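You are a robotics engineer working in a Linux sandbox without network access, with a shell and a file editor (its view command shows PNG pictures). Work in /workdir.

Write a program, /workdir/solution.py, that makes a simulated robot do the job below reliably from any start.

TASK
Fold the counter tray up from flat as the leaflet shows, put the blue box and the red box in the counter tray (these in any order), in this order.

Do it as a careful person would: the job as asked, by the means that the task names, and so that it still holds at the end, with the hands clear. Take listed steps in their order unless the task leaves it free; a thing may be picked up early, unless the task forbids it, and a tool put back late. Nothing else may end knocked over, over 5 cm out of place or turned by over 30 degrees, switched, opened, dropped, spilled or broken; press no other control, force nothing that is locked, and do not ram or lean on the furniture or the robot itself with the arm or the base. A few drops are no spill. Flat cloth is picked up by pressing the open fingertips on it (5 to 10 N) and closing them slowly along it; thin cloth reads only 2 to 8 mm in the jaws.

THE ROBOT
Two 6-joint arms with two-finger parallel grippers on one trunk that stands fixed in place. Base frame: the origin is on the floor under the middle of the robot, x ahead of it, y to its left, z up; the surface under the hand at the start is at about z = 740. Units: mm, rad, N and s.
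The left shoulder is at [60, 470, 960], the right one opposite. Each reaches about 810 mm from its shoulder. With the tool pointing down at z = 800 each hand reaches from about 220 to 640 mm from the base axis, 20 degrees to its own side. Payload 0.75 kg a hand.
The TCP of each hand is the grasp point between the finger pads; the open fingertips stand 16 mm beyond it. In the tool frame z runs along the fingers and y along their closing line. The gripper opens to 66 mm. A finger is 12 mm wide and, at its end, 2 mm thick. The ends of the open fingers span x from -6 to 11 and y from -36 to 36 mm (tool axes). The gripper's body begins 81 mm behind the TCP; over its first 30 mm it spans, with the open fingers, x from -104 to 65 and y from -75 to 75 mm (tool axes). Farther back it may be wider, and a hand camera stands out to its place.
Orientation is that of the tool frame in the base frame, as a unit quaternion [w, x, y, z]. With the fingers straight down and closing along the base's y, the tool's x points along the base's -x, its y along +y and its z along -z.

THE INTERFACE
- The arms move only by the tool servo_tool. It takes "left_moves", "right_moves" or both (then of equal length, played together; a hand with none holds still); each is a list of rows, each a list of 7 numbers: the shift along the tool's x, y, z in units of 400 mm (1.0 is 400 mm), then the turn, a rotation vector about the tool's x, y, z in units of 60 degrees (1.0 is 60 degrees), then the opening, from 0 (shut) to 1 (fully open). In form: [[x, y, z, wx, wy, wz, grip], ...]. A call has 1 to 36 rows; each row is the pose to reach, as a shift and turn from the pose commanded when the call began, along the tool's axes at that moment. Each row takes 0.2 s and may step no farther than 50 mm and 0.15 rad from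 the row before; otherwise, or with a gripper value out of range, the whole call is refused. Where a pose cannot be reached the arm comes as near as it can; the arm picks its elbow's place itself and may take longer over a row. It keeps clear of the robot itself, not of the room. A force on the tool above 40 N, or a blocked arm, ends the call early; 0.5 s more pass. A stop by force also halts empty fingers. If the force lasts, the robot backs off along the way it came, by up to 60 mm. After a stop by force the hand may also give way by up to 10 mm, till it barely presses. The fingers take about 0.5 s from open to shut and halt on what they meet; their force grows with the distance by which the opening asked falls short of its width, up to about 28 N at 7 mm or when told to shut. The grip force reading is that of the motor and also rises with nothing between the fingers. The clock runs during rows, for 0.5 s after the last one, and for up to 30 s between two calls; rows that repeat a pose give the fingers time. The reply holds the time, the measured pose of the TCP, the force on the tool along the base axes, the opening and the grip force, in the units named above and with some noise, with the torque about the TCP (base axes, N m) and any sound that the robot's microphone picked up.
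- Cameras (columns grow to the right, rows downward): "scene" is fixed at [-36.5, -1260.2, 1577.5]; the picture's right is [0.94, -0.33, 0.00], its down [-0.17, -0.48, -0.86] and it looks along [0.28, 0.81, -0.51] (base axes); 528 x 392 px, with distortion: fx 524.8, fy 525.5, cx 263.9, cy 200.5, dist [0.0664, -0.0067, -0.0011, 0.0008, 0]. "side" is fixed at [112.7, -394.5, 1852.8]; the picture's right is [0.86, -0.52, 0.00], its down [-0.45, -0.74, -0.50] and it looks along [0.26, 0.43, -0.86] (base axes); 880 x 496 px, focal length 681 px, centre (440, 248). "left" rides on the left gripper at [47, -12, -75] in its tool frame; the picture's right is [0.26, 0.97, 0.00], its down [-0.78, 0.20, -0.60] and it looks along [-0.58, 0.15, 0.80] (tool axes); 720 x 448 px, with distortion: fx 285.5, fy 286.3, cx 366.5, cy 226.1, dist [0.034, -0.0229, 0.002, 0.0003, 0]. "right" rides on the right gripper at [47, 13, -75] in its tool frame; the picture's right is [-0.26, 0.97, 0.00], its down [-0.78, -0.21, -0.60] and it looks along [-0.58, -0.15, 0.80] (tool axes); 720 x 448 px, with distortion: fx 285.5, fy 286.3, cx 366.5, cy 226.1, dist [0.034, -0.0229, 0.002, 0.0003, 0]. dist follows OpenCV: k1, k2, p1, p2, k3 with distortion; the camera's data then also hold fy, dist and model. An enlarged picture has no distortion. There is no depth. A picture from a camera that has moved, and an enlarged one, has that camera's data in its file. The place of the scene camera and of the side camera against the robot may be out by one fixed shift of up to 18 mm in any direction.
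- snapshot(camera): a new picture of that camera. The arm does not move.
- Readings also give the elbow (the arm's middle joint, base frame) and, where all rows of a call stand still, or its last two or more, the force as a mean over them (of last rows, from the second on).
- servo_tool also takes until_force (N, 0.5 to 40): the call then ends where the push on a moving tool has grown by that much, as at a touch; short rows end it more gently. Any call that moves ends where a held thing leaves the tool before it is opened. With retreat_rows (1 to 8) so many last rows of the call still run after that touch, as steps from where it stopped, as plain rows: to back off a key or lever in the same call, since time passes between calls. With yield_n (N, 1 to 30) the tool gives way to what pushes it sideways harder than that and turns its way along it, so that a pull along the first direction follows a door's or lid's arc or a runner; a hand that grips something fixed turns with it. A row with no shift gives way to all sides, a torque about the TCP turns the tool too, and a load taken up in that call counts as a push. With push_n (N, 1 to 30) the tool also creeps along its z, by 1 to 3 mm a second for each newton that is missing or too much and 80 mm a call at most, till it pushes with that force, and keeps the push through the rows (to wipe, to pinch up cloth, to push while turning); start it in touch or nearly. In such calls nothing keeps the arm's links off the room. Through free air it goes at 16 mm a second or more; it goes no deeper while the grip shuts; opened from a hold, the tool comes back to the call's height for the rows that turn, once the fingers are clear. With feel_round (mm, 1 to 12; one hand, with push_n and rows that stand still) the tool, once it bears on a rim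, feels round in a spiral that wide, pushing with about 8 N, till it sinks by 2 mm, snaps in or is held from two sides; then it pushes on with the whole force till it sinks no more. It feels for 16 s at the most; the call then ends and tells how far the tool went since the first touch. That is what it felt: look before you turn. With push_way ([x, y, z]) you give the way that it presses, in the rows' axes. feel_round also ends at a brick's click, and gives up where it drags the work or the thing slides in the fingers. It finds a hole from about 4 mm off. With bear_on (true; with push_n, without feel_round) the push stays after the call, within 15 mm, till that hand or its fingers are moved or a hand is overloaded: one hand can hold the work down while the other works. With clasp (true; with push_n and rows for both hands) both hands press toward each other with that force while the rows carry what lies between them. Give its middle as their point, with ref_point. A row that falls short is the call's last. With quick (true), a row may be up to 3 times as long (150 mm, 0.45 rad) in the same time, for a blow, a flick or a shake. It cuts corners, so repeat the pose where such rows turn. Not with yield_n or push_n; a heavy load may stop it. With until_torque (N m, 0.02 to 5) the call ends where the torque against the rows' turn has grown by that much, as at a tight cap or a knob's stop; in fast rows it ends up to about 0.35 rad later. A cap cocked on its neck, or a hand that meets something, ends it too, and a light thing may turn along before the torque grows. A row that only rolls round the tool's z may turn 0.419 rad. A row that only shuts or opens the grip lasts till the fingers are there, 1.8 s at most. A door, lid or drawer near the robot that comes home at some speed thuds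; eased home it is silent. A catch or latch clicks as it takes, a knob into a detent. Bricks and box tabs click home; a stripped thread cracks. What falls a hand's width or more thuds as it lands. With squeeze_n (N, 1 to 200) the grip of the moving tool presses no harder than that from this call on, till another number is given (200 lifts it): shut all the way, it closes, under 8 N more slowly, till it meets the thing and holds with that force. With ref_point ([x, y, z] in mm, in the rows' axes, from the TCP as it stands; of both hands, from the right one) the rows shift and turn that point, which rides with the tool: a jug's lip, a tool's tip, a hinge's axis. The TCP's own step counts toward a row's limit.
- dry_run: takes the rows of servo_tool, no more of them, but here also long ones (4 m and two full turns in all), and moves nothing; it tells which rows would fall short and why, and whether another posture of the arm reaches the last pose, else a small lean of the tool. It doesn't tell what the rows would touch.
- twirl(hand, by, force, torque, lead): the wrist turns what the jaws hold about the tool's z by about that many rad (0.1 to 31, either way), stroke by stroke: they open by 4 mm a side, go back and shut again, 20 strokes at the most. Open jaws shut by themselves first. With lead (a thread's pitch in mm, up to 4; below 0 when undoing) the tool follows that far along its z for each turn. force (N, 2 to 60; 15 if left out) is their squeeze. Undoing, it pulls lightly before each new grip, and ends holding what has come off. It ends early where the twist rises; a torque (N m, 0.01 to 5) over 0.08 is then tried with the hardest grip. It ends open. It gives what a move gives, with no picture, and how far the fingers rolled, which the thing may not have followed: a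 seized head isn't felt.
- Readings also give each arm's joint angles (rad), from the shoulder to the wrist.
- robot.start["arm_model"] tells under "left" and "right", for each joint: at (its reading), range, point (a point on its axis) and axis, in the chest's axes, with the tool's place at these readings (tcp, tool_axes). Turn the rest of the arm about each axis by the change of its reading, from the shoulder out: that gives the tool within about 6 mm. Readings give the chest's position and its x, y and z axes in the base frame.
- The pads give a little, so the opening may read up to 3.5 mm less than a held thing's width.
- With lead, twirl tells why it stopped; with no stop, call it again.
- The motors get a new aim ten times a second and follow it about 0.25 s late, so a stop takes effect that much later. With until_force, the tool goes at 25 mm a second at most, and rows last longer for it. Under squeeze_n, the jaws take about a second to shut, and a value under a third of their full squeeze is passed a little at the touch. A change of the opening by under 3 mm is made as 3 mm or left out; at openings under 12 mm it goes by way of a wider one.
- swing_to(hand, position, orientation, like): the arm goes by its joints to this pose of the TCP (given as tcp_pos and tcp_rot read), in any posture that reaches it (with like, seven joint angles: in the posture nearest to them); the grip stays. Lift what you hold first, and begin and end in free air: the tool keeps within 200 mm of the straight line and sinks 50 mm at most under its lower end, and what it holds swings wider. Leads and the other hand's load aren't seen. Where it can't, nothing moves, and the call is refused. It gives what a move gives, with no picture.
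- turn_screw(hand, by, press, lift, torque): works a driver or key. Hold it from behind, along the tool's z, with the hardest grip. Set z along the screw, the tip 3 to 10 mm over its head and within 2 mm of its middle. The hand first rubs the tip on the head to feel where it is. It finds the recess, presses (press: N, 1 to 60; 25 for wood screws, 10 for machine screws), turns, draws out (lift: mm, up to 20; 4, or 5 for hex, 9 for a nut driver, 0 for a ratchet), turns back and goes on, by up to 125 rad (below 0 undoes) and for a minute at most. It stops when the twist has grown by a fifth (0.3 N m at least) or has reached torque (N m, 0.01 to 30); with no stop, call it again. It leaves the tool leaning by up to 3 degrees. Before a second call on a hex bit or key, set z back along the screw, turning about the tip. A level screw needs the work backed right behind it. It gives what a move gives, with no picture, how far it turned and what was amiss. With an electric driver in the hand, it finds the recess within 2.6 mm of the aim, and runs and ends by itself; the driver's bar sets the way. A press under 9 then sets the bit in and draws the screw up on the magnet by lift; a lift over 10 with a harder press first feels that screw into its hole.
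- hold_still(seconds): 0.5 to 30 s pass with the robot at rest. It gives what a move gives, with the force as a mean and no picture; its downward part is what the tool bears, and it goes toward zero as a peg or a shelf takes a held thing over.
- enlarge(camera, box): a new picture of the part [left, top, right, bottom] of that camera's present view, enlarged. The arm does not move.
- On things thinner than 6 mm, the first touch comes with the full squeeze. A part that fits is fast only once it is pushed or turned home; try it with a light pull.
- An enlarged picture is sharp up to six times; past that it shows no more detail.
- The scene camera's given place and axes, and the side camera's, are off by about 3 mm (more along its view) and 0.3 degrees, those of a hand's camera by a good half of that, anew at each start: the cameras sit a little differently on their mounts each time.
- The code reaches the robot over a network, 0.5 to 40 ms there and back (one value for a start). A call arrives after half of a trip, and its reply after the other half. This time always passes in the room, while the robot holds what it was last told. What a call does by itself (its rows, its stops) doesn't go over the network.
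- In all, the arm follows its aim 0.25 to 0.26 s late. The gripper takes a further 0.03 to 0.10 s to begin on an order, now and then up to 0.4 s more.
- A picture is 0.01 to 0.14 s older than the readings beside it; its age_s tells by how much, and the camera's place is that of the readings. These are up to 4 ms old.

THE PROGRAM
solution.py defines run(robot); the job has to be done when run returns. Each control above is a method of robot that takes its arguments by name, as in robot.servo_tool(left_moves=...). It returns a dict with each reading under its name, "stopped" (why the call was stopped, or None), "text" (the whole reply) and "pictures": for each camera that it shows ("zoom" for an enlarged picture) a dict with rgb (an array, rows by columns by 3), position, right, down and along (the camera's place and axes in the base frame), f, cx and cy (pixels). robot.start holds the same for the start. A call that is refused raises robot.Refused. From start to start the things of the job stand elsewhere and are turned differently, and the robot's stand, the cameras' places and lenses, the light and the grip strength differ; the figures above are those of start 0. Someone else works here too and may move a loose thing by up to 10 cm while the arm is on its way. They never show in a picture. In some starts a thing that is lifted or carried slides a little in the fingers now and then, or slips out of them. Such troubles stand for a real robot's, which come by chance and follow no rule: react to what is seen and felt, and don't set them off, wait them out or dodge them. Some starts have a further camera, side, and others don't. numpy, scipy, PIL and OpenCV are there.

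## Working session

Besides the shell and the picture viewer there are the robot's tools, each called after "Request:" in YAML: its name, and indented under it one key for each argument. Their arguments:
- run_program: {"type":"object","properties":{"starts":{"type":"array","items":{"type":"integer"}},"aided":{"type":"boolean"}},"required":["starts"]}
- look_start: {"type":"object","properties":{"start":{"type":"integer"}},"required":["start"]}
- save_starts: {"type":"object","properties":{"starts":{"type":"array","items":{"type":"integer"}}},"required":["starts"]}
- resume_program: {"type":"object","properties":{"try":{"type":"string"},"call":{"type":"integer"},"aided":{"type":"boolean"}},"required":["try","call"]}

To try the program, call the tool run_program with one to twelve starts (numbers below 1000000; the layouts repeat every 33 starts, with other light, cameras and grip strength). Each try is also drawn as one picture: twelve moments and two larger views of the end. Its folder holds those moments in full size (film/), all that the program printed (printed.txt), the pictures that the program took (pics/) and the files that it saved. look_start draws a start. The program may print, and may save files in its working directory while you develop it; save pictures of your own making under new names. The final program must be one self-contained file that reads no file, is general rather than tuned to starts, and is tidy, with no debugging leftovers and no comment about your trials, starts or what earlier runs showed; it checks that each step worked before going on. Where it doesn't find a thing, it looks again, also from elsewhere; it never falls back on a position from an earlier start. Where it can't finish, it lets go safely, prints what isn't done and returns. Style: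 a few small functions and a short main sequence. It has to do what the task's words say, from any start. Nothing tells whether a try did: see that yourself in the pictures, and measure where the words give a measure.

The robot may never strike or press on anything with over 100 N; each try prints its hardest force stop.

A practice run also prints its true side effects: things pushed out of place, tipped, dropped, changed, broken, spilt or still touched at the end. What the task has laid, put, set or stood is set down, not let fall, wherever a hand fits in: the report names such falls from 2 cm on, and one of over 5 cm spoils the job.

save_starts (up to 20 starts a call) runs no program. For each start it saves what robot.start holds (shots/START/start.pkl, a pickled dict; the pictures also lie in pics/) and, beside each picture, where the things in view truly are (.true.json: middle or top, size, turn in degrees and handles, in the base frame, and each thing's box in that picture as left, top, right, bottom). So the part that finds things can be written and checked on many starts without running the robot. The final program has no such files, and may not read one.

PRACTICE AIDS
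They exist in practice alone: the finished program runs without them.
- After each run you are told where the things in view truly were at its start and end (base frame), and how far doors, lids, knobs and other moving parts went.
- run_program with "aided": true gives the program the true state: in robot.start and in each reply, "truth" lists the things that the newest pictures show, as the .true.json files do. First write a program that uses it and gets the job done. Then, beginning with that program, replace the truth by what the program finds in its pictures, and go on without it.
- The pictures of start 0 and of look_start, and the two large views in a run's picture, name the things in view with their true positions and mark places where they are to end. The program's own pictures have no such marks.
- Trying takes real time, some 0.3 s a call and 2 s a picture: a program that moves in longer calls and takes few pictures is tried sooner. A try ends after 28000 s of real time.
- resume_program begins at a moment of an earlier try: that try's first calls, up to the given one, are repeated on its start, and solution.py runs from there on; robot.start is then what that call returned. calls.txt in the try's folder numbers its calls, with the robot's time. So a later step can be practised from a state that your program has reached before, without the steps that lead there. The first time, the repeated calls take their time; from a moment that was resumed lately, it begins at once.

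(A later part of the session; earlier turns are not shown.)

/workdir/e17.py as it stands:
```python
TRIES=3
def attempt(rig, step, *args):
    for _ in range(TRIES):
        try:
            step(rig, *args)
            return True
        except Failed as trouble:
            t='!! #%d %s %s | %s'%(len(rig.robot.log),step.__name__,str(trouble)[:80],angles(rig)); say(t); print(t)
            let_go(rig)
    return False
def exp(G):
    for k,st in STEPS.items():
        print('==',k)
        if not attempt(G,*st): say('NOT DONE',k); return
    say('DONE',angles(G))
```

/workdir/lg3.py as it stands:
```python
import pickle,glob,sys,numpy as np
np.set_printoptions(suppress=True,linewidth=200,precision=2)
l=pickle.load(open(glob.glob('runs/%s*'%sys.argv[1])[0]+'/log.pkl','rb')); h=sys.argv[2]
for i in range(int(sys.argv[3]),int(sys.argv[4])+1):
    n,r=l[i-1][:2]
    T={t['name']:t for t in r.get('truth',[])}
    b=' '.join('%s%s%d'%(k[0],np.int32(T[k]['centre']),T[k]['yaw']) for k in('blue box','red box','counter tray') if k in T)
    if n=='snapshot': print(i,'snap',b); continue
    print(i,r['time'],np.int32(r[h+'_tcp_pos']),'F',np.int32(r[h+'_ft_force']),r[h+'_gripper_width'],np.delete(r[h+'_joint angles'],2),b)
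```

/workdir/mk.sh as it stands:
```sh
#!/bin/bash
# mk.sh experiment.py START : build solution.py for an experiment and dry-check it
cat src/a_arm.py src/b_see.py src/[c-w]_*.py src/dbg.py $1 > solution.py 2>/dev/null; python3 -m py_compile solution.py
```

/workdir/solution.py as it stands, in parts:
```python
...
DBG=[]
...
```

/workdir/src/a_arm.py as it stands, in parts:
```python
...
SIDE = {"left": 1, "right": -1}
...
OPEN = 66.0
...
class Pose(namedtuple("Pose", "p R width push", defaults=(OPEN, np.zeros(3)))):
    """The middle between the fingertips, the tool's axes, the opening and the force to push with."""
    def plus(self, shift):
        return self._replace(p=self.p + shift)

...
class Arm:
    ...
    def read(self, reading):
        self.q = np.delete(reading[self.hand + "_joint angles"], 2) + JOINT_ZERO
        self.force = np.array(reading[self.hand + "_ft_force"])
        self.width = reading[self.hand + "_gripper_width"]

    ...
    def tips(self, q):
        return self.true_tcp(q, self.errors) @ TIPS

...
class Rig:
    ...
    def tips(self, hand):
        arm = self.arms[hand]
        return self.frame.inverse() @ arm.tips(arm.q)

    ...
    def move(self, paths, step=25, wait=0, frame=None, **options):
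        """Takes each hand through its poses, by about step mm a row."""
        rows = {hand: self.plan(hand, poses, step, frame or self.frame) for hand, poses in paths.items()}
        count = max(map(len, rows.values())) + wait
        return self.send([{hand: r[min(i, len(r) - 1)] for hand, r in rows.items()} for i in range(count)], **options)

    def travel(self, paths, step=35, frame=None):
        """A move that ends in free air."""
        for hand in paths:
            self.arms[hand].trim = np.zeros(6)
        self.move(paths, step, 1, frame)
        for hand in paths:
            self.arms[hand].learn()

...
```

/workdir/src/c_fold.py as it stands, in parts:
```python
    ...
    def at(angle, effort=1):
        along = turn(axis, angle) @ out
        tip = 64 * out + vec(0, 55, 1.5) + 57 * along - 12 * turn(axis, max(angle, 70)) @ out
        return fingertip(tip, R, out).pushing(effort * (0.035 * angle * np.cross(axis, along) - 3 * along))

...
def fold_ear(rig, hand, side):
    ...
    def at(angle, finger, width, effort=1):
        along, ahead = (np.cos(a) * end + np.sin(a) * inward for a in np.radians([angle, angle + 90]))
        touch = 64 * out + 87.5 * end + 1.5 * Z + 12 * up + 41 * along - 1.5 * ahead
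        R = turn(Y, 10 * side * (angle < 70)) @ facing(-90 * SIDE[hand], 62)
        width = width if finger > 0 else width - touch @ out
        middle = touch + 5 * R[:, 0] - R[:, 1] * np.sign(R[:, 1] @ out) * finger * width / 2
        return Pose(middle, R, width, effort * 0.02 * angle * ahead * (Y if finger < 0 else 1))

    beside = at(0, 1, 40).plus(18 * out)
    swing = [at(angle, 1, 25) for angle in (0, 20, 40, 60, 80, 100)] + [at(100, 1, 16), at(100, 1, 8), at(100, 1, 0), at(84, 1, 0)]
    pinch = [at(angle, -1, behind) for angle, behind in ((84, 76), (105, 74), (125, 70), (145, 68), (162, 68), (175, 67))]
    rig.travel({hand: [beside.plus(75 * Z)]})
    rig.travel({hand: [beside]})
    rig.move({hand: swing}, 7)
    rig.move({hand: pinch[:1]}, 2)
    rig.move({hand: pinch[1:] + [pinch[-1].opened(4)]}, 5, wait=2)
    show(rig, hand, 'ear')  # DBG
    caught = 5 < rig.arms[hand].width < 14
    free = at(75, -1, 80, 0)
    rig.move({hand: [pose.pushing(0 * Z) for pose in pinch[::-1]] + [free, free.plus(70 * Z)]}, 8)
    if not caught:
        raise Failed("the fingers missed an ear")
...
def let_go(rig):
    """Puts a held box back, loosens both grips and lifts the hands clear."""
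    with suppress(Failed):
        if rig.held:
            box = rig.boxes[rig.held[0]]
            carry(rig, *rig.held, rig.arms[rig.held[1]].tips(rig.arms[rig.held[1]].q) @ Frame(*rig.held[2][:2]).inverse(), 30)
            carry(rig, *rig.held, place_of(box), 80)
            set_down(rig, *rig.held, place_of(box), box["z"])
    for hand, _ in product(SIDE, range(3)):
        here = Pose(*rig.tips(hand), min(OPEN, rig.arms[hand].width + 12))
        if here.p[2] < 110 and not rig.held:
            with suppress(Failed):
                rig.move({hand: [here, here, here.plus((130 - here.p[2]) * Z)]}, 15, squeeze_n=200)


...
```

```bash
cd /workdir; for s in 3 0; do echo START $s; sed -n '/== fold up/,$p' runs/050_start$s/dbg.txt | grep -v ^crease | head -32 | cut -c1-150; done; for s in 22 17; do echo START $s; grep -A1 ^over runs/050_start$s/dbg.txt| cut -c1-150; done
```

```text
START 3
== fold up the long walls
#85 m0.005  9.3 -3.6 0.8
#95 m0.005  9.0 -4.1 0.2 wa-+3
#104 m0.005  9.6 -3.1 0.6 wa-+3
#114 m0.005  8.9 -3.3 0.7 wa-+3
over l -32,55,25 / 33,55,36 w66.0 err -5,0,-1 F -10,7,21 N141 F15 L[-11,0|0,0,0] R[-11,0|0,0,0] @-5,5,1 -5 t0
#124 m0.005  9.5 -3.8 0.3 wa++2
over l -34,57,38 / 31,57,27 w66.0 err 5,2,1 F 9,-4,8 N90 F137 L[-23,-4|0,0,0] R[-23,-4|0,0,0] @-13,6,1 -2 t0
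#134 m0.004  9.5 -3.6 0.4
== fold the left end
#137 m0.004  9.5 -3.6 0.4
#142 m0.006  10.1 -4.4 0.4 wa++2
ear l 58,59,10 / 65,59,10 w7.1 err -2,3,1 F -14,15,8 N90 F84 L[-23,172|0,0,0] R[-23,-1|0,0,0] @-9,2,2 -2 t0
#150 m0.005  8.8 -3.4 0.1 wa++2
   >> stopped in row 4 (left hand): the force on the tool passed its limit at 51 N (the readings are from after the stop); the commanded pose is now t
!! #152 fold_end stopped in row 4 (left hand): the force on the tool passed its limit at 51 N (th | N75 F85 L[-18,92|0,0,0] R[-24,-1|0,0,0] @-1,-5,2 -
#157 m0.004  9.6 -3.2 0.6 wa++2 to+-8 in++9
#160 m0.004  9.5 -3.7 0.6 wa++2 to+-8 in++9
#165 m0.005  9.0 -3.7 0.6 wa++2 to+-8 in++9
   >> stopped in row 4 (left hand): the force on the tool passed its limit at 45 N (the readings are from after the stop); the commanded pose is now t
!! #167 fold_end stopped in row 4 (left hand): the force on the tool passed its limit at 45 N (th | N76 F85 L[-21,92|0,0,0] R[-23,-1|0,0,0] @-7,2,2 -1
lost 0.21839441583455135
find tray [0.22, 0.17, 0.17, 0.27, 0.22, 0.22, 0.26, 0.25, 0.24, 0.28, 0.27, 0.28]
#182 m0.173  9.7 -3.2 0.6 to++7 in+-13
#185 m0.007  9.6 -3.2 0.6 wa++2 to++10 in+-13
#193 m0.011  15.3 -1.8 1.2 wa++6 ea++-6 to++14 in+-17 wa--5
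#198 m0.006  9.8 -3.8 -0.0 ea++-6 to++14 in+-17
ear l -61,57,12 / -57,57,12 w4.8 err 5,2,2 F 1,2,5 N70 F89 L[-20,92|0,0,0] R[-20,-1|0,1,1] @-10,3,2 3 t1
!! #204 fold_end the fingers missed an ear | N74 F88 L[-17,92|0,0,0] R[-17,-1|0,1,1] @-12,4,2 4 t0
START 0
== fold up the long walls
#66 m0.005  4.8 -1.0 0.0
#76 m0.005  4.7 -0.9 0.3 wa-+3
#85 m0.005  4.6 -2.1 0.3 wa-+3
#94 m0.005  4.6 -1.9 -0.5 wa-+4
#104 m0.005  5.0 -1.9 -0.0 wa-+3
over l -31,56,25 / 34,56,36 w66.1 err -5,1,-1 F -13,11,20 N141 F18 L[-11,0|0,0,0] R[-11,0|0,0,0] @-1,3,1 -4 t0
#114 m0.004  4.2 -2.0 -0.2
over l -34,59,39 / 32,58,29 w66.1 err 5,4,3 F 8,-4,9 N89 F137 L[-20,-4|0,0,0] R[-20,-4|0,0,0] @-8,4,1 -2 t0
#124 m0.004  5.0 -1.3 0.0
== fold the left end
#127 m0.004  5.0 -1.0 0.0
#132 m0.005  5.1 -1.6 -0.0 wa-+2
ear l 59,59,11 / 66,59,11 w7.0 err -1,3,2 F -17,14,8 N89 F84 L[-20,172|0,0,0] R[-20,-1|0,0,0] @-5,-1,2 -2 t0
#140 m0.005  5.0 -1.1 0.1 wa++2
   >> stopped in row 4 (left hand): the force on the tool passed its limit at 51 N (the readings are from after the stop); the commanded pose is now t
!! #142 fold_end stopped in row 4 (left hand): the force on the tool passed its limit at 51 N (th | N82 F85 L[-9,92|0,0,0] R[-20,-1|0,0,0] @0,-5,2 0 t
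#147 m0.004  4.8 -1.1 -0.5
#150 m0.003  4.8 -1.5 -0.5
#158 m0.003  4.4 -1.9 0.3
#163 m0.005  5.3 -1.7 0.3
   >> stopped in row 4 (left hand): the force on the tool passed its limit at 48 N (the readings are from after the stop); the commanded pose is now t
!! #165 fold_end stopped in row 4 (left hand): the force on the tool passed its limit at 48 N (th | N74 F85 L[-16,92|0,0,0] R[-22,-1|0,0,0] @3,-6,2 0 
#170 m0.004  5.0 -1.1 0.0
#173 m0.004  5.0 -1.6 -0.0
#178 m0.005  5.0 -1.6 0.0
   >> stopped in row 4 (left hand): the force on the tool passed its limit at 40 N (the readings are from after the stop); the commanded pose is now t
!! #180 fold_end stopped in row 4 (left hand): the force on the tool passed its limit at 40 N (th | N74 F85 L[-20,92|0,0,0] R[-18,-1|0,0,0] @-3,1,2 -1
START 22
over l -31,56,24 / 34,55,35 w65.9 err -5,0,-2 F -10,8,18 N139 F13 L[-7,0|0,0,0] R[-7,0|0,0,0] @3,3,1 -1 t0
#119 m0.004  1.3 -1.0 -0.3
over l -32,58,40 / 33,57,30 w65.9 err 7,2,3 F 7,-3,11 N87 F138 L[-13,-5|0,0,0] R[-13,-5|0,0,0] @-4,3,1 1 t0
#129 m0.005  2.2 -1.1 -0.2
START 17
over l -32,55,25 / 33,55,35 w66.0 err -6,0,-2 F -9,6,17 N140 F15 L[-8,0|0,0,0] R[-8,0|0,0,0] @4,4,1 -3 t0
#99 m0.004  0.7 -2.9 -0.5
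over l -33,57,37 / 32,57,27 w65.8 err 5,2,1 F 10,-3,13 N87 F139 L[-13,-6|0,0,0] R[-13,-6|0,0,0] @-3,6,1 -1 t0
#109 m0.004  -0.0 -3.1 -0.4
```

```bash
cd /workdir && python3 lg3.py 050_start0 left 178 182 | cut -c1-60,130-; python3 lg3.py 050_start0 right 178 182 | cut -c1-60,130-;python3 lg3.py 050_start0 right 141 145 | cut -c1-60,130-; tail -3 runs/050_start0/dbg.txt; tail -5 runs/050_start0/calls.txt | cut -c1-250; ls runs/050_start0/film | tail -4
```

```text
178 snap b[416 460 761]179 r[ 543 -225  761]176 c[400   7 74
179 333.1 [339 151 845] F [1 0 4] 39.7 [ 0.72  0.24  2.14  0]89
180 334.4 [339 147 801] F [-2  0  3] 39.4 [ 0.73  0.37  2.16742]89
181 336.6 [338 150 881] F [  1  -3 -15] 51.0 [ 0.72  0.16  217 782]89
182 338.7 [338 148 891] F [ 0  0 -5] 51.3 [ 0.72  0.14  2.1 839]89
178 snap b[416 460 761]179 r[ 543 -225  761]176 c[400   7 74
179 333.1 [472 -40 796] F [ 1  0 14] 2.0 [ 0.64  0.88  1.21 42]89
180 334.4 [474 -42 795] F [0 0 0] 2.0 [ 0.63  0.88  1.21  0.89
181 336.6 [469 -33 803] F [-4  1  6] 6.1 [ 0.64  0.87  1.21 82]89
182 338.7 [468 -31 898] F [ 0  0 -4] 18.3 [ 0.64  0.72  1.15839]89
141 276.1 [472 -33 796] F [-1 -3 15] 2.0 [ 0.65  0.89  1.18 42]88
142 277.4 [477 -37 796] F [-2 -2  0] 2.0 [ 0.64  0.89  1.18 42]90
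143 279.6 [476 -36 797] F [2 1 0] 2.0 [ 0.64  0.89  1.18  0.89
144 281.9 [474 -33 898] F [ 0  0 -5] 13.9 [ 0.64  0.73  1.12741]89
145 283.8 [ 397 -152  965] F [ 5  4 -1] 65.8 [ 0.73  0.37  111 741]89
#178 m0.005  5.0 -1.6 0.0
   >> stopped in row 4 (left hand): the force on the tool passed its limit at 40 N (the readings are from after the stop); the commanded pose is now the measured one
!! #180 fold_end stopped in row 4 (left hand): the force on the tool passed its limit at 40 N (th | N74 F85 L[-20,92|0,0,0] R[-18,-1|0,0,0] @-3,1,2 -1 t0
178 330.8 s snapshot
179 333.1 s servo_tool
180 334.4 s servo_tool
181 336.6 s servo_tool
182 338.7 s servo_tool
08_187s.png
09_247s.png
10_291s.png
11_339s.png
```

```bash
cd /workdir && python3 - <<'E'
s=open('src/c_fold.py').read()
old='''    beside = at(0, 1, 40).plus(18 * out)
    swing = [at(angle, 1, 25) for angle in (0, 20, 40, 60, 80, 100)] + [at(100, 1, 16), at(100, 1, 8), at(100, 1, 0), at(84, 1, 0)]
'''
new='''    start = rig.tray["ear", side, SIDE[hand]]
    beside = at(start, 1, 46, 0).plus((18 - start / 5) * out)
    swing = [at(angle, 1, 25 - min(angle, 0)) for angle in np.linspace(start, 100, 7)]
    swing += [at(100, 1, 16), at(100, 1, 8), at(100, 1, 0), at(84, 1, 0)]
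'''
if old in s: s=s.replace(old,new)
s=s.replace('''    rig.travel({hand: [beside]})
    rig.move({hand: swing}, 7)''','''    rig.travel({hand: [beside]}, 15)
    rig.move({hand: swing}, 7)''')
s=s.replace("return Pose(middle, R, width, effort * 0.02 * angle * ahead * (Y if finger < 0 else 1))","return Pose(middle, R, width, effort * 0.02 * max(angle, 0) * ahead * (Y if finger < 0 else 1))")
s=s.replace('''    for hand, _ in product(SIDE, range(3)):
        here = Pose(*rig.tips(hand), min(OPEN, rig.arms[hand].width + 12))''','''    for hand, _ in product(sorted(SIDE, key=lambda hand: -rig.arms[hand].width), range(3)):
        here = Pose(*rig.tips(hand), min(OPEN, rig.arms[hand].width + 25))''')
open('src/c_fold.py','w').write(s)
E
grep -n "start = rig.tray\[\"ear\"" -A9 src/c_fold.py; ./mk.sh e17.py
```

```text
344:    start = rig.tray["ear", side, SIDE[hand]]
345-    beside = at(start, 1, 46, 0).plus((18 - start / 5) * out)
346-    swing = [at(angle, 1, 25 - min(angle, 0)) for angle in np.linspace(start, 100, 7)]
347-    swing += [at(100, 1, 16), at(100, 1, 8), at(100, 1, 0), at(84, 1, 0)]
348-    pinch = [at(angle, -1, behind) for angle, behind in ((84, 76), (105, 74), (125, 70), (145, 68), (162, 68), (175, 67))]
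349-    rig.travel({hand: [beside.plus(75 * Z)]})
350-    rig.travel({hand: [beside]}, 15)
351-    rig.move({hand: swing}, 7)
352-    rig.move({hand: pinch[:1]}, 2)
353-    rig.move({hand: pinch[1:] + [pinch[-1].opened(4)]}, 5, wait=2)
```

Request:
run_program:
  starts: [3,0,1,18]
  aided: true

```text
start 3: the program ran to its end; ended at 616 s after 301 calls; force stops 0; side effects: none; picture: runs/051_start3/film.png
truly, at the start (base frame, mm): counter tray middle [556.0, 286.0, 741.0], turned -96.0 degrees; blue box middle [371.0, 305.0, 761.0], turned -116.0 degrees; counter tray inside top [560.0, 285.0, 743.0], turned -96.0 degrees; red box middle [478.0, 9.0, 761.0], turned -144.0 degrees; long anchor bolt middle [401.0, -570.0, 798.0], turned -90.0 degrees; long anchor bolt middle [457.0, -570.0, 798.0], turned -90.0 degrees; long slit sleeve middle [401.0, -510.0, 786.0], turned -80.0 degrees; long slit sleeve middle [457.0, -510.0, 786.0], turned -115.0 degrees; long anchor bolt middle [513.0, -570.0, 798.0], turned -90.0 degrees; long slit sleeve middle [513.0, -510.0, 786.0], turned -55.0 degrees; drilled bolt holder middle [485.0, -540.0, 757.0], turned -90.0 degrees; long anchor bolt middle [569.0, -570.0, 798.0], turned -90.0 degrees; long slit sleeve middle [569.0, -510.0, 786.0], turned -90.0 degrees; counter tray left front ear middle [476.0, 410.0, 741.0], turned to 0.0 degrees (shut 90.0, open 0.0); counter tray front wall middle [463.0, 295.0, 741.0], turned to 0.0 degrees (shut 90.0, open 0.0); counter tray left outer wall middle [568.0, 405.0, 741.0], turned to 0.0 degrees (shut 90.0, open 0.0)
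truly, at the end (base frame, mm): counter tray middle [400.0, 18.0, 741.0], turned -92.0 degrees; blue box middle [401.0, 55.0, 764.0], turned -1.0 degrees; counter tray inside top [404.0, 18.0, 743.0], turned -92.0 degrees; red box middle [398.0, -19.0, 764.0], turned 179.0 degrees; counter tray left wall top middle [403.0, 105.0, 799.0], turned to 91.6 degrees (shut 90.0, open 0.0); counter tray right wall top middle [398.0, -70.0, 799.0], turned to 90.9 degrees (shut 90.0, open 0.0); counter tray left outer wall middle [403.0, 109.0, 771.0], turned to 89.5 degrees (shut 90.0, open 0.0); counter tray left inner wall middle [403.0, 102.0, 771.0], turned to 87.6 degrees (shut 90.0, open 0.0); counter tray right outer wall middle [397.0, -73.0, 771.0], turned to 89.5 degrees (shut 90.0, open 0.0); counter tray left front ear middle [367.0, 106.0, 769.0], turned to 89.6 degrees (shut 90.0, open 0.0); counter tray right inner wall middle [398.0, -66.0, 771.0], turned to 88.4 degrees (shut 90.0, open 0.0); counter tray left back ear middle [438.0, 104.0, 769.0], turned to 89.6 degrees (shut 90.0, open 0.0); counter tray right back ear middle [433.0, -71.0, 769.0], turned to 89.6 degrees (shut 90.0, open 0.0); counter tray right front ear middle [362.0, -69.0, 769.0], turned to 89.6 degrees (shut 90.0, open 0.0); counter tray front wall middle [336.0, 20.0, 771.0], turned to 89.4 degrees (shut 90.0, open 0.0); counter tray back wall middle [464.0, 16.0, 771.0], turned to 90.7 degrees (shut 90.0, open 0.0)
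truly, parts that move: counter tray left front ear turns from 90 (shut) to 0 (open) degrees: 0 at the start, -27.9 to 172 on the way, 89.6 at the end; counter tray front wall turns from 90 (shut) to 0 (open) degrees: 0 at the start, 0 to 146.8 on the way, 89.4 at the end; counter tray left outer wall turns from 90 (shut) to 0 (open) degrees: 0 at the start, 0 to 90.4 on the way, 89.5 at the end; counter tray right front ear turns from 90 (shut) to 0 (open) degrees: 0 at the start, -27.9 to 172 on the way, 89.6 at the end; counter tray right outer wall turns from 90 (shut) to 0 (open) degrees: 0 at the start, 0 to 90.4 on the way, 89.5 at the end; counter tray right wall top turns from 90 (shut) to 0 (open) degrees: 0 at the start, 0 to 99.5 on the way, 90.9 at the end; counter tray right inner wall turns from 90 (shut) to 0 (open) degrees: 0 at the start, 0 to 109.2 on the way, 88.4 at the end; counter tray left wall top turns from 90 (shut) to 0 (open) degrees: 0 at the start, 0 to 99.2 on the way, 91.6 at the end
DONE N89 F91 L[90,90|90,92,88] R[90,90|90,91,88] @-8,2,1 -2 t0

start 0: the program ran to its end; ended at 574 s after 275 calls; force stops 0; side effects: none; picture: runs/051_start0/film.png
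truly, at the start (base frame, mm): counter tray middle [455.0, -5.0, 741.0], turned 74.0 degrees; blue box middle [411.0, 343.0, 761.0], turned 160.0 degrees; counter tray inside top [451.0, -4.0, 743.0], turned 74.0 degrees; red box middle [543.0, -225.0, 761.0], turned 176.0 degrees; long anchor bolt middle [401.0, -570.0, 798.0], turned -90.0 degrees; counter tray right back ear middle [399.0, 132.0, 741.0], turned to 0.0 degrees (shut 90.0, open 0.0); long slit sleeve middle [401.0, -510.0, 786.0], turned -80.0 degrees; long anchor bolt middle [513.0, -570.0, 798.0], turned -90.0 degrees; counter tray back wall middle [365.0, 21.0, 741.0], turned to 0.0 degrees (shut 90.0, open 0.0); long slit sleeve middle [457.0, -510.0, 786.0], turned -115.0 degrees; counter tray right outer wall middle [489.0, 110.0, 741.0], turned to 0.0 degrees (shut 90.0, open 0.0); drilled bolt holder middle [485.0, -540.0, 757.0], turned -90.0 degrees; counter tray right wall top middle [498.0, 141.0, 741.0], turned to 0.0 degrees (shut 90.0, open 0.0); counter tray right inner wall middle [507.0, 171.0, 741.0], turned to 0.0 degrees (shut 90.0, open 0.0); long anchor bolt middle [569.0, -570.0, 798.0], turned -90.0 degrees; long slit sleeve middle [513.0, -510.0, 786.0], turned -55.0 degrees
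truly, at the end (base frame, mm): counter tray middle [402.0, 20.0, 741.0], turned 89.0 degrees; blue box middle [403.0, 57.0, 764.0], turned 179.0 degrees; counter tray inside top [398.0, 20.0, 743.0], turned 89.0 degrees; red box middle [402.0, -17.0, 764.0], turned 179.0 degrees; counter tray left wall top middle [400.0, -68.0, 799.0], turned to 90.9 degrees (shut 90.0, open 0.0); counter tray right wall top middle [403.0, 108.0, 799.0], turned to 89.7 degrees (shut 90.0, open 0.0); counter tray left outer wall middle [400.0, -71.0, 771.0], turned to 89.5 degrees (shut 90.0, open 0.0); counter tray right outer wall middle [403.0, 111.0, 771.0], turned to 89.5 degrees (shut 90.0, open 0.0); counter tray left inner wall middle [401.0, -64.0, 771.0], turned to 88.4 degrees (shut 90.0, open 0.0); counter tray right inner wall middle [403.0, 104.0, 771.0], turned to 89.6 degrees (shut 90.0, open 0.0); counter tray left front ear middle [436.0, -68.0, 769.0], turned to 89.6 degrees (shut 90.0, open 0.0); counter tray right back ear middle [368.0, 108.0, 769.0], turned to 89.6 degrees (shut 90.0, open 0.0); counter tray right front ear middle [438.0, 107.0, 769.0], turned to 89.6 degrees (shut 90.0, open 0.0); counter tray left back ear middle [365.0, -67.0, 769.0], turned to 89.6 degrees (shut 90.0, open 0.0); counter tray front wall middle [466.0, 19.0, 771.0], turned to 90.6 degrees (shut 90.0, open 0.0); counter tray back wall middle [338.0, 21.0, 771.0], turned to 90.3 degrees (shut 90.0, open 0.0)
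truly, parts that move: counter tray right back ear turns from 90 (shut) to 0 (open) degrees: 0 at the start, -34.3 to 172 on the way, 89.6 at the end; counter tray back wall turns from 90 (shut) to 0 (open) degrees: 0 at the start, 0 to 148.2 on the way, 90.3 at the end; counter tray right outer wall turns from 90 (shut) to 0 (open) degrees: 0 at the start, 0 to 90.4 on the way, 89.5 at the end; counter tray right wall top turns from 90 (shut) to 0 (open) degrees: 0 at the start, 0 to 99.2 on the way, 89.7 at the end; counter tray right inner wall turns from 90 (shut) to 0 (open) degrees: 0 at the start, 0 to 109 on the way, 89.6 at the end; counter tray left inner wall turns from 90 (shut) to 0 (open) degrees: 0 at the start, 0 to 109.5 on the way, 88.4 at the end; counter tray left wall top turns from 90 (shut) to 0 (open) degrees: 0 at the start, 0 to 98.5 on the way, 90.9 at the end; counter tray left back ear turns from 90 (shut) to 0 (open) degrees: 0 at the start, -34.3 to 172 on the way, 89.6 at the end
DONE N90 F91 L[90,90|90,90,90] R[90,90|90,91,88] @-5,0,1 -1 t0

start 1: the program ran to its end; ended at 569 s after 272 calls; force stops 0; side effects: none; picture: runs/051_start1/film.png
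truly, at the start (base frame, mm): counter tray middle [350.0, 149.0, 741.0], turned 149.0 degrees; blue box middle [322.0, 463.0, 761.0], turned -70.0 degrees; counter tray inside top [348.0, 146.0, 743.0], turned 149.0 degrees; red box middle [533.0, -144.0, 761.0], turned 95.0 degrees; counter tray left back ear middle [401.0, 10.0, 741.0], turned to 0.0 degrees (shut 90.0, open 0.0); counter tray back wall middle [301.0, 70.0, 741.0], turned to 0.0 degrees (shut 90.0, open 0.0); counter tray front wall middle [398.0, 229.0, 741.0], turned to 0.0 degrees (shut 90.0, open 0.0); counter tray right front ear middle [299.0, 288.0, 741.0], turned to 0.0 degrees (shut 90.0, open 0.0); counter tray left outer wall middle [452.0, 87.0, 741.0], turned to 0.0 degrees (shut 90.0, open 0.0); counter tray left wall top middle [480.0, 70.0, 741.0], turned to 0.0 degrees (shut 90.0, open 0.0); counter tray left inner wall middle [507.0, 53.0, 741.0], turned to 0.0 degrees (shut 90.0, open 0.0); counter tray left front ear middle [497.0, 167.0, 741.0], turned to 0.0 degrees (shut 90.0, open 0.0); counter tray right outer wall middle [247.0, 212.0, 741.0], turned to 0.0 degrees (shut 90.0, open 0.0); counter tray right back ear middle [203.0, 131.0, 741.0], turned to 0.0 degrees (shut 90.0, open 0.0); counter tray right wall top middle [220.0, 229.0, 741.0], turned to 0.0 degrees (shut 90.0, open 0.0); counter tray right inner wall middle [193.0, 245.0, 741.0], turned to 0.0 degrees (shut 90.0, open 0.0)
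truly, at the end (base frame, mm): counter tray middle [399.0, 17.0, 741.0], turned 93.0 degrees; blue box middle [397.0, 54.0, 764.0], turned 3.0 degrees; counter tray inside top [395.0, 16.0, 743.0], turned 93.0 degrees; red box middle [400.0, -22.0, 764.0], turned 3.0 degrees; counter tray right wall top middle [394.0, 104.0, 799.0], turned to 91.4 degrees (shut 90.0, open 0.0); counter tray left wall top middle [404.0, -71.0, 799.0], turned to 91.6 degrees (shut 90.0, open 0.0); counter tray right outer wall middle [394.0, 107.0, 771.0], turned to 89.5 degrees (shut 90.0, open 0.0); counter tray left outer wall middle [404.0, -74.0, 771.0], turned to 89.5 degrees (shut 90.0, open 0.0); counter tray right inner wall middle [395.0, 100.0, 771.0], turned to 87.9 degrees (shut 90.0, open 0.0); counter tray left inner wall middle [403.0, -67.0, 771.0], turned to 87.7 degrees (shut 90.0, open 0.0); counter tray right front ear middle [429.0, 106.0, 769.0], turned to 89.6 degrees (shut 90.0, open 0.0); counter tray left back ear middle [368.0, -73.0, 769.0], turned to 89.6 degrees (shut 90.0, open 0.0); counter tray right back ear middle [359.0, 102.0, 769.0], turned to 89.6 degrees (shut 90.0, open 0.0); counter tray left front ear middle [439.0, -69.0, 769.0], turned to 89.6 degrees (shut 90.0, open 0.0); counter tray front wall middle [463.0, 20.0, 771.0], turned to 90.7 degrees (shut 90.0, open 0.0); counter tray back wall middle [335.0, 13.0, 771.0], turned to 90.2 degrees (shut 90.0, open 0.0)
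truly, parts that move: counter tray left back ear turns from 90 (shut) to 0 (open) degrees: 0 at the start, -29.4 to 172 on the way, 89.6 at the end; counter tray back wall turns from 90 (shut) to 0 (open) degrees: 0 at the start, 0 to 147.2 on the way, 90.2 at the end; counter tray front wall turns from 90 (shut) to 0 (open) degrees: 0 at the start, 0 to 146.8 on the way, 90.7 at the end; counter tray right front ear turns from 90 (shut) to 0 (open) degrees: 0 at the start, -27.9 to 172 on the way, 89.6 at the end; counter tray left outer wall turns from 90 (shut) to 0 (open) degrees: 0 at the start, 0 to 90.4 on the way, 89.5 at the end; counter tray left wall top turns from 90 (shut) to 0 (open) degrees: 0 at the start, 0 to 99.3 on the way, 91.6 at the end; counter tray left inner wall turns from 90 (shut) to 0 (open) degrees: 0 at the start, 0 to 109.2 on the way, 87.7 at the end; counter tray left front ear turns from 90 (shut) to 0 (open) degrees: 0 at the start, -27.9 to 172 on the way, 89.6 at the end
DONE N90 F91 L[90,90|90,91,88] R[90,90|90,92,88] @0,2,1 3 t0

start 18: the program ran to its end; ended at 595 s after 291 calls; force stops 0; side effects: none; picture: runs/051_start18/film.png
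truly, at the start (base frame, mm): counter tray middle [468.0, 145.0, 741.0], turned 18.0 degrees; blue box middle [398.0, 352.0, 761.0], turned -119.0 degrees; counter tray inside top [467.0, 149.0, 743.0], turned 18.0 degrees; red box middle [487.0, -161.0, 761.0], turned -133.0 degrees; counter tray left front ear middle [386.0, 23.0, 741.0], turned to 0.0 degrees (shut 90.0, open 0.0); counter tray left inner wall middle [293.0, 89.0, 741.0], turned to 0.0 degrees (shut 90.0, open 0.0); counter tray left wall top middle [323.0, 99.0, 741.0], turned to 0.0 degrees (shut 90.0, open 0.0); counter tray left outer wall middle [354.0, 109.0, 741.0], turned to 0.0 degrees (shut 90.0, open 0.0); counter tray front wall middle [497.0, 57.0, 741.0], turned to 0.0 degrees (shut 90.0, open 0.0); counter tray back wall middle [440.0, 234.0, 741.0], turned to 0.0 degrees (shut 90.0, open 0.0); counter tray left back ear middle [330.0, 197.0, 741.0], turned to 0.0 degrees (shut 90.0, open 0.0); counter tray right back ear middle [551.0, 268.0, 741.0], turned to 0.0 degrees (shut 90.0, open 0.0); counter tray right front ear middle [607.0, 93.0, 741.0], turned to 0.0 degrees (shut 90.0, open 0.0); counter tray right outer wall middle [583.0, 182.0, 741.0], turned to 0.0 degrees (shut 90.0, open 0.0); counter tray right wall top middle [613.0, 192.0, 741.0], turned to 0.0 degrees (shut 90.0, open 0.0); counter tray right inner wall middle [644.0, 202.0, 741.0], turned to 0.0 degrees (shut 90.0, open 0.0)
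truly, at the end (base frame, mm): counter tray middle [396.0, 16.0, 741.0], turned 89.0 degrees; blue box middle [397.0, 51.0, 764.0], turned 0.0 degrees; red box middle [396.0, -18.0, 764.0], turned 179.0 degrees; counter tray left wall top middle [395.0, -72.0, 799.0], turned to 92.4 degrees (shut 90.0, open 0.0); counter tray right wall top middle [397.0, 104.0, 799.0], turned to 91.6 degrees (shut 90.0, open 0.0); counter tray left outer wall middle [395.0, -75.0, 771.0], turned to 89.5 degrees (shut 90.0, open 0.0); counter tray right outer wall middle [397.0, 107.0, 771.0], turned to 89.5 degrees (shut 90.0, open 0.0); counter tray left inner wall middle [395.0, -68.0, 771.0], turned to 86.9 degrees (shut 90.0, open 0.0); counter tray right inner wall middle [397.0, 100.0, 771.0], turned to 87.7 degrees (shut 90.0, open 0.0); counter tray left front ear middle [430.0, -72.0, 769.0], turned to 89.6 degrees (shut 90.0, open 0.0); counter tray right back ear middle [362.0, 104.0, 769.0], turned to 89.6 degrees (shut 90.0, open 0.0); counter tray left back ear middle [360.0, -71.0, 769.0], turned to 89.6 degrees (shut 90.0, open 0.0); counter tray right front ear middle [432.0, 103.0, 769.0], turned to 89.6 degrees (shut 90.0, open 0.0); counter tray front wall middle [460.0, 15.0, 771.0], turned to 90.6 degrees (shut 90.0, open 0.0); counter tray back wall middle [332.0, 17.0, 771.0], turned to 90.1 degrees (shut 90.0, open 0.0); long slit sleeve middle [401.0, -510.0, 786.0], turned -80.0 degrees
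truly, parts that move: counter tray left front ear turns from 90 (shut) to 0 (open) degrees: 0 at the start, -16 to 172 on the way, 89.6 at the end; counter tray left inner wall turns from 90 (shut) to 0 (open) degrees: 0 at the start, 0 to 109.5 on the way, 86.9 at the end; counter tray left wall top turns from 90 (shut) to 0 (open) degrees: 0 at the start, 0 to 99.4 on the way, 92.4 at the end; counter tray left outer wall turns from 90 (shut) to 0 (open) degrees: 0 at the start, 0 to 90.4 on the way, 89.5 at the end; counter tray front wall turns from 90 (shut) to 0 (open) degrees: 0 at the start, 0 to 142 on the way, 90.6 at the end; counter tray back wall turns from 90 (shut) to 0 (open) degrees: 0 at the start, 0 to 146.8 on the way, 90.1 at the end; counter tray left back ear turns from 90 (shut) to 0 (open) degrees: 0 at the start, -27.9 to 172 on the way, 89.6 at the end; counter tray right back ear turns from 90 (shut) to 0 (open) degrees: 0 at the start, -27.9 to 172 on the way, 89.6 at the end
DONE N90 F91 L[90,90|90,92,88] R[90,90|90,92,87] @-1,4,1 -1 t0
```

```bash
cd /workdir; cp src/c_fold.py c_fold_v5.py
cat > final.sh <<'E'
#!/bin/bash
cat src/a_arm.py src/b_see.py src/c_fold.py | grep -v '# DBG$' > solution.py; python3 -m py_compile solution.py; wc solution.py
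E
chmod +x final.sh; for s in 3 0 1 18; do echo $s $(grep -c '^crease.*F[0-9]* L' runs/051_start$s/dbg.txt) $(grep -c ^rock runs/051_start$s/dbg.txt) $(grep -c ^slid runs/051_start$s/dbg.txt) $(grep -c '^find' runs/051_start$s/dbg.txt) $(grep '^box m' runs/051_start$s/dbg.txt | cut -c5-); done
```

```text
3 8 2 5 3 m0.009 m0.068 m0.007 m0.005 m0.011 m0.008 m0.007 m0.039 m0.005 m0.005 m0.033 m0.039
0 10 2 4 3 m0.007 m0.025 m0.006 m0.008 m0.048 m0.006 m0.005 m0.013 m0.043
1 6 2 4 3 m0.004 m0.002 m0.004 m0.006 m0.038 m0.005 m0.005 m0.030 m0.055
18 8 3 6 3 m0.007 m0.052 m0.007 m0.005 m0.038 m0.006 m0.007 m0.036 m0.004 m0.005 m0.019 m0.064
```

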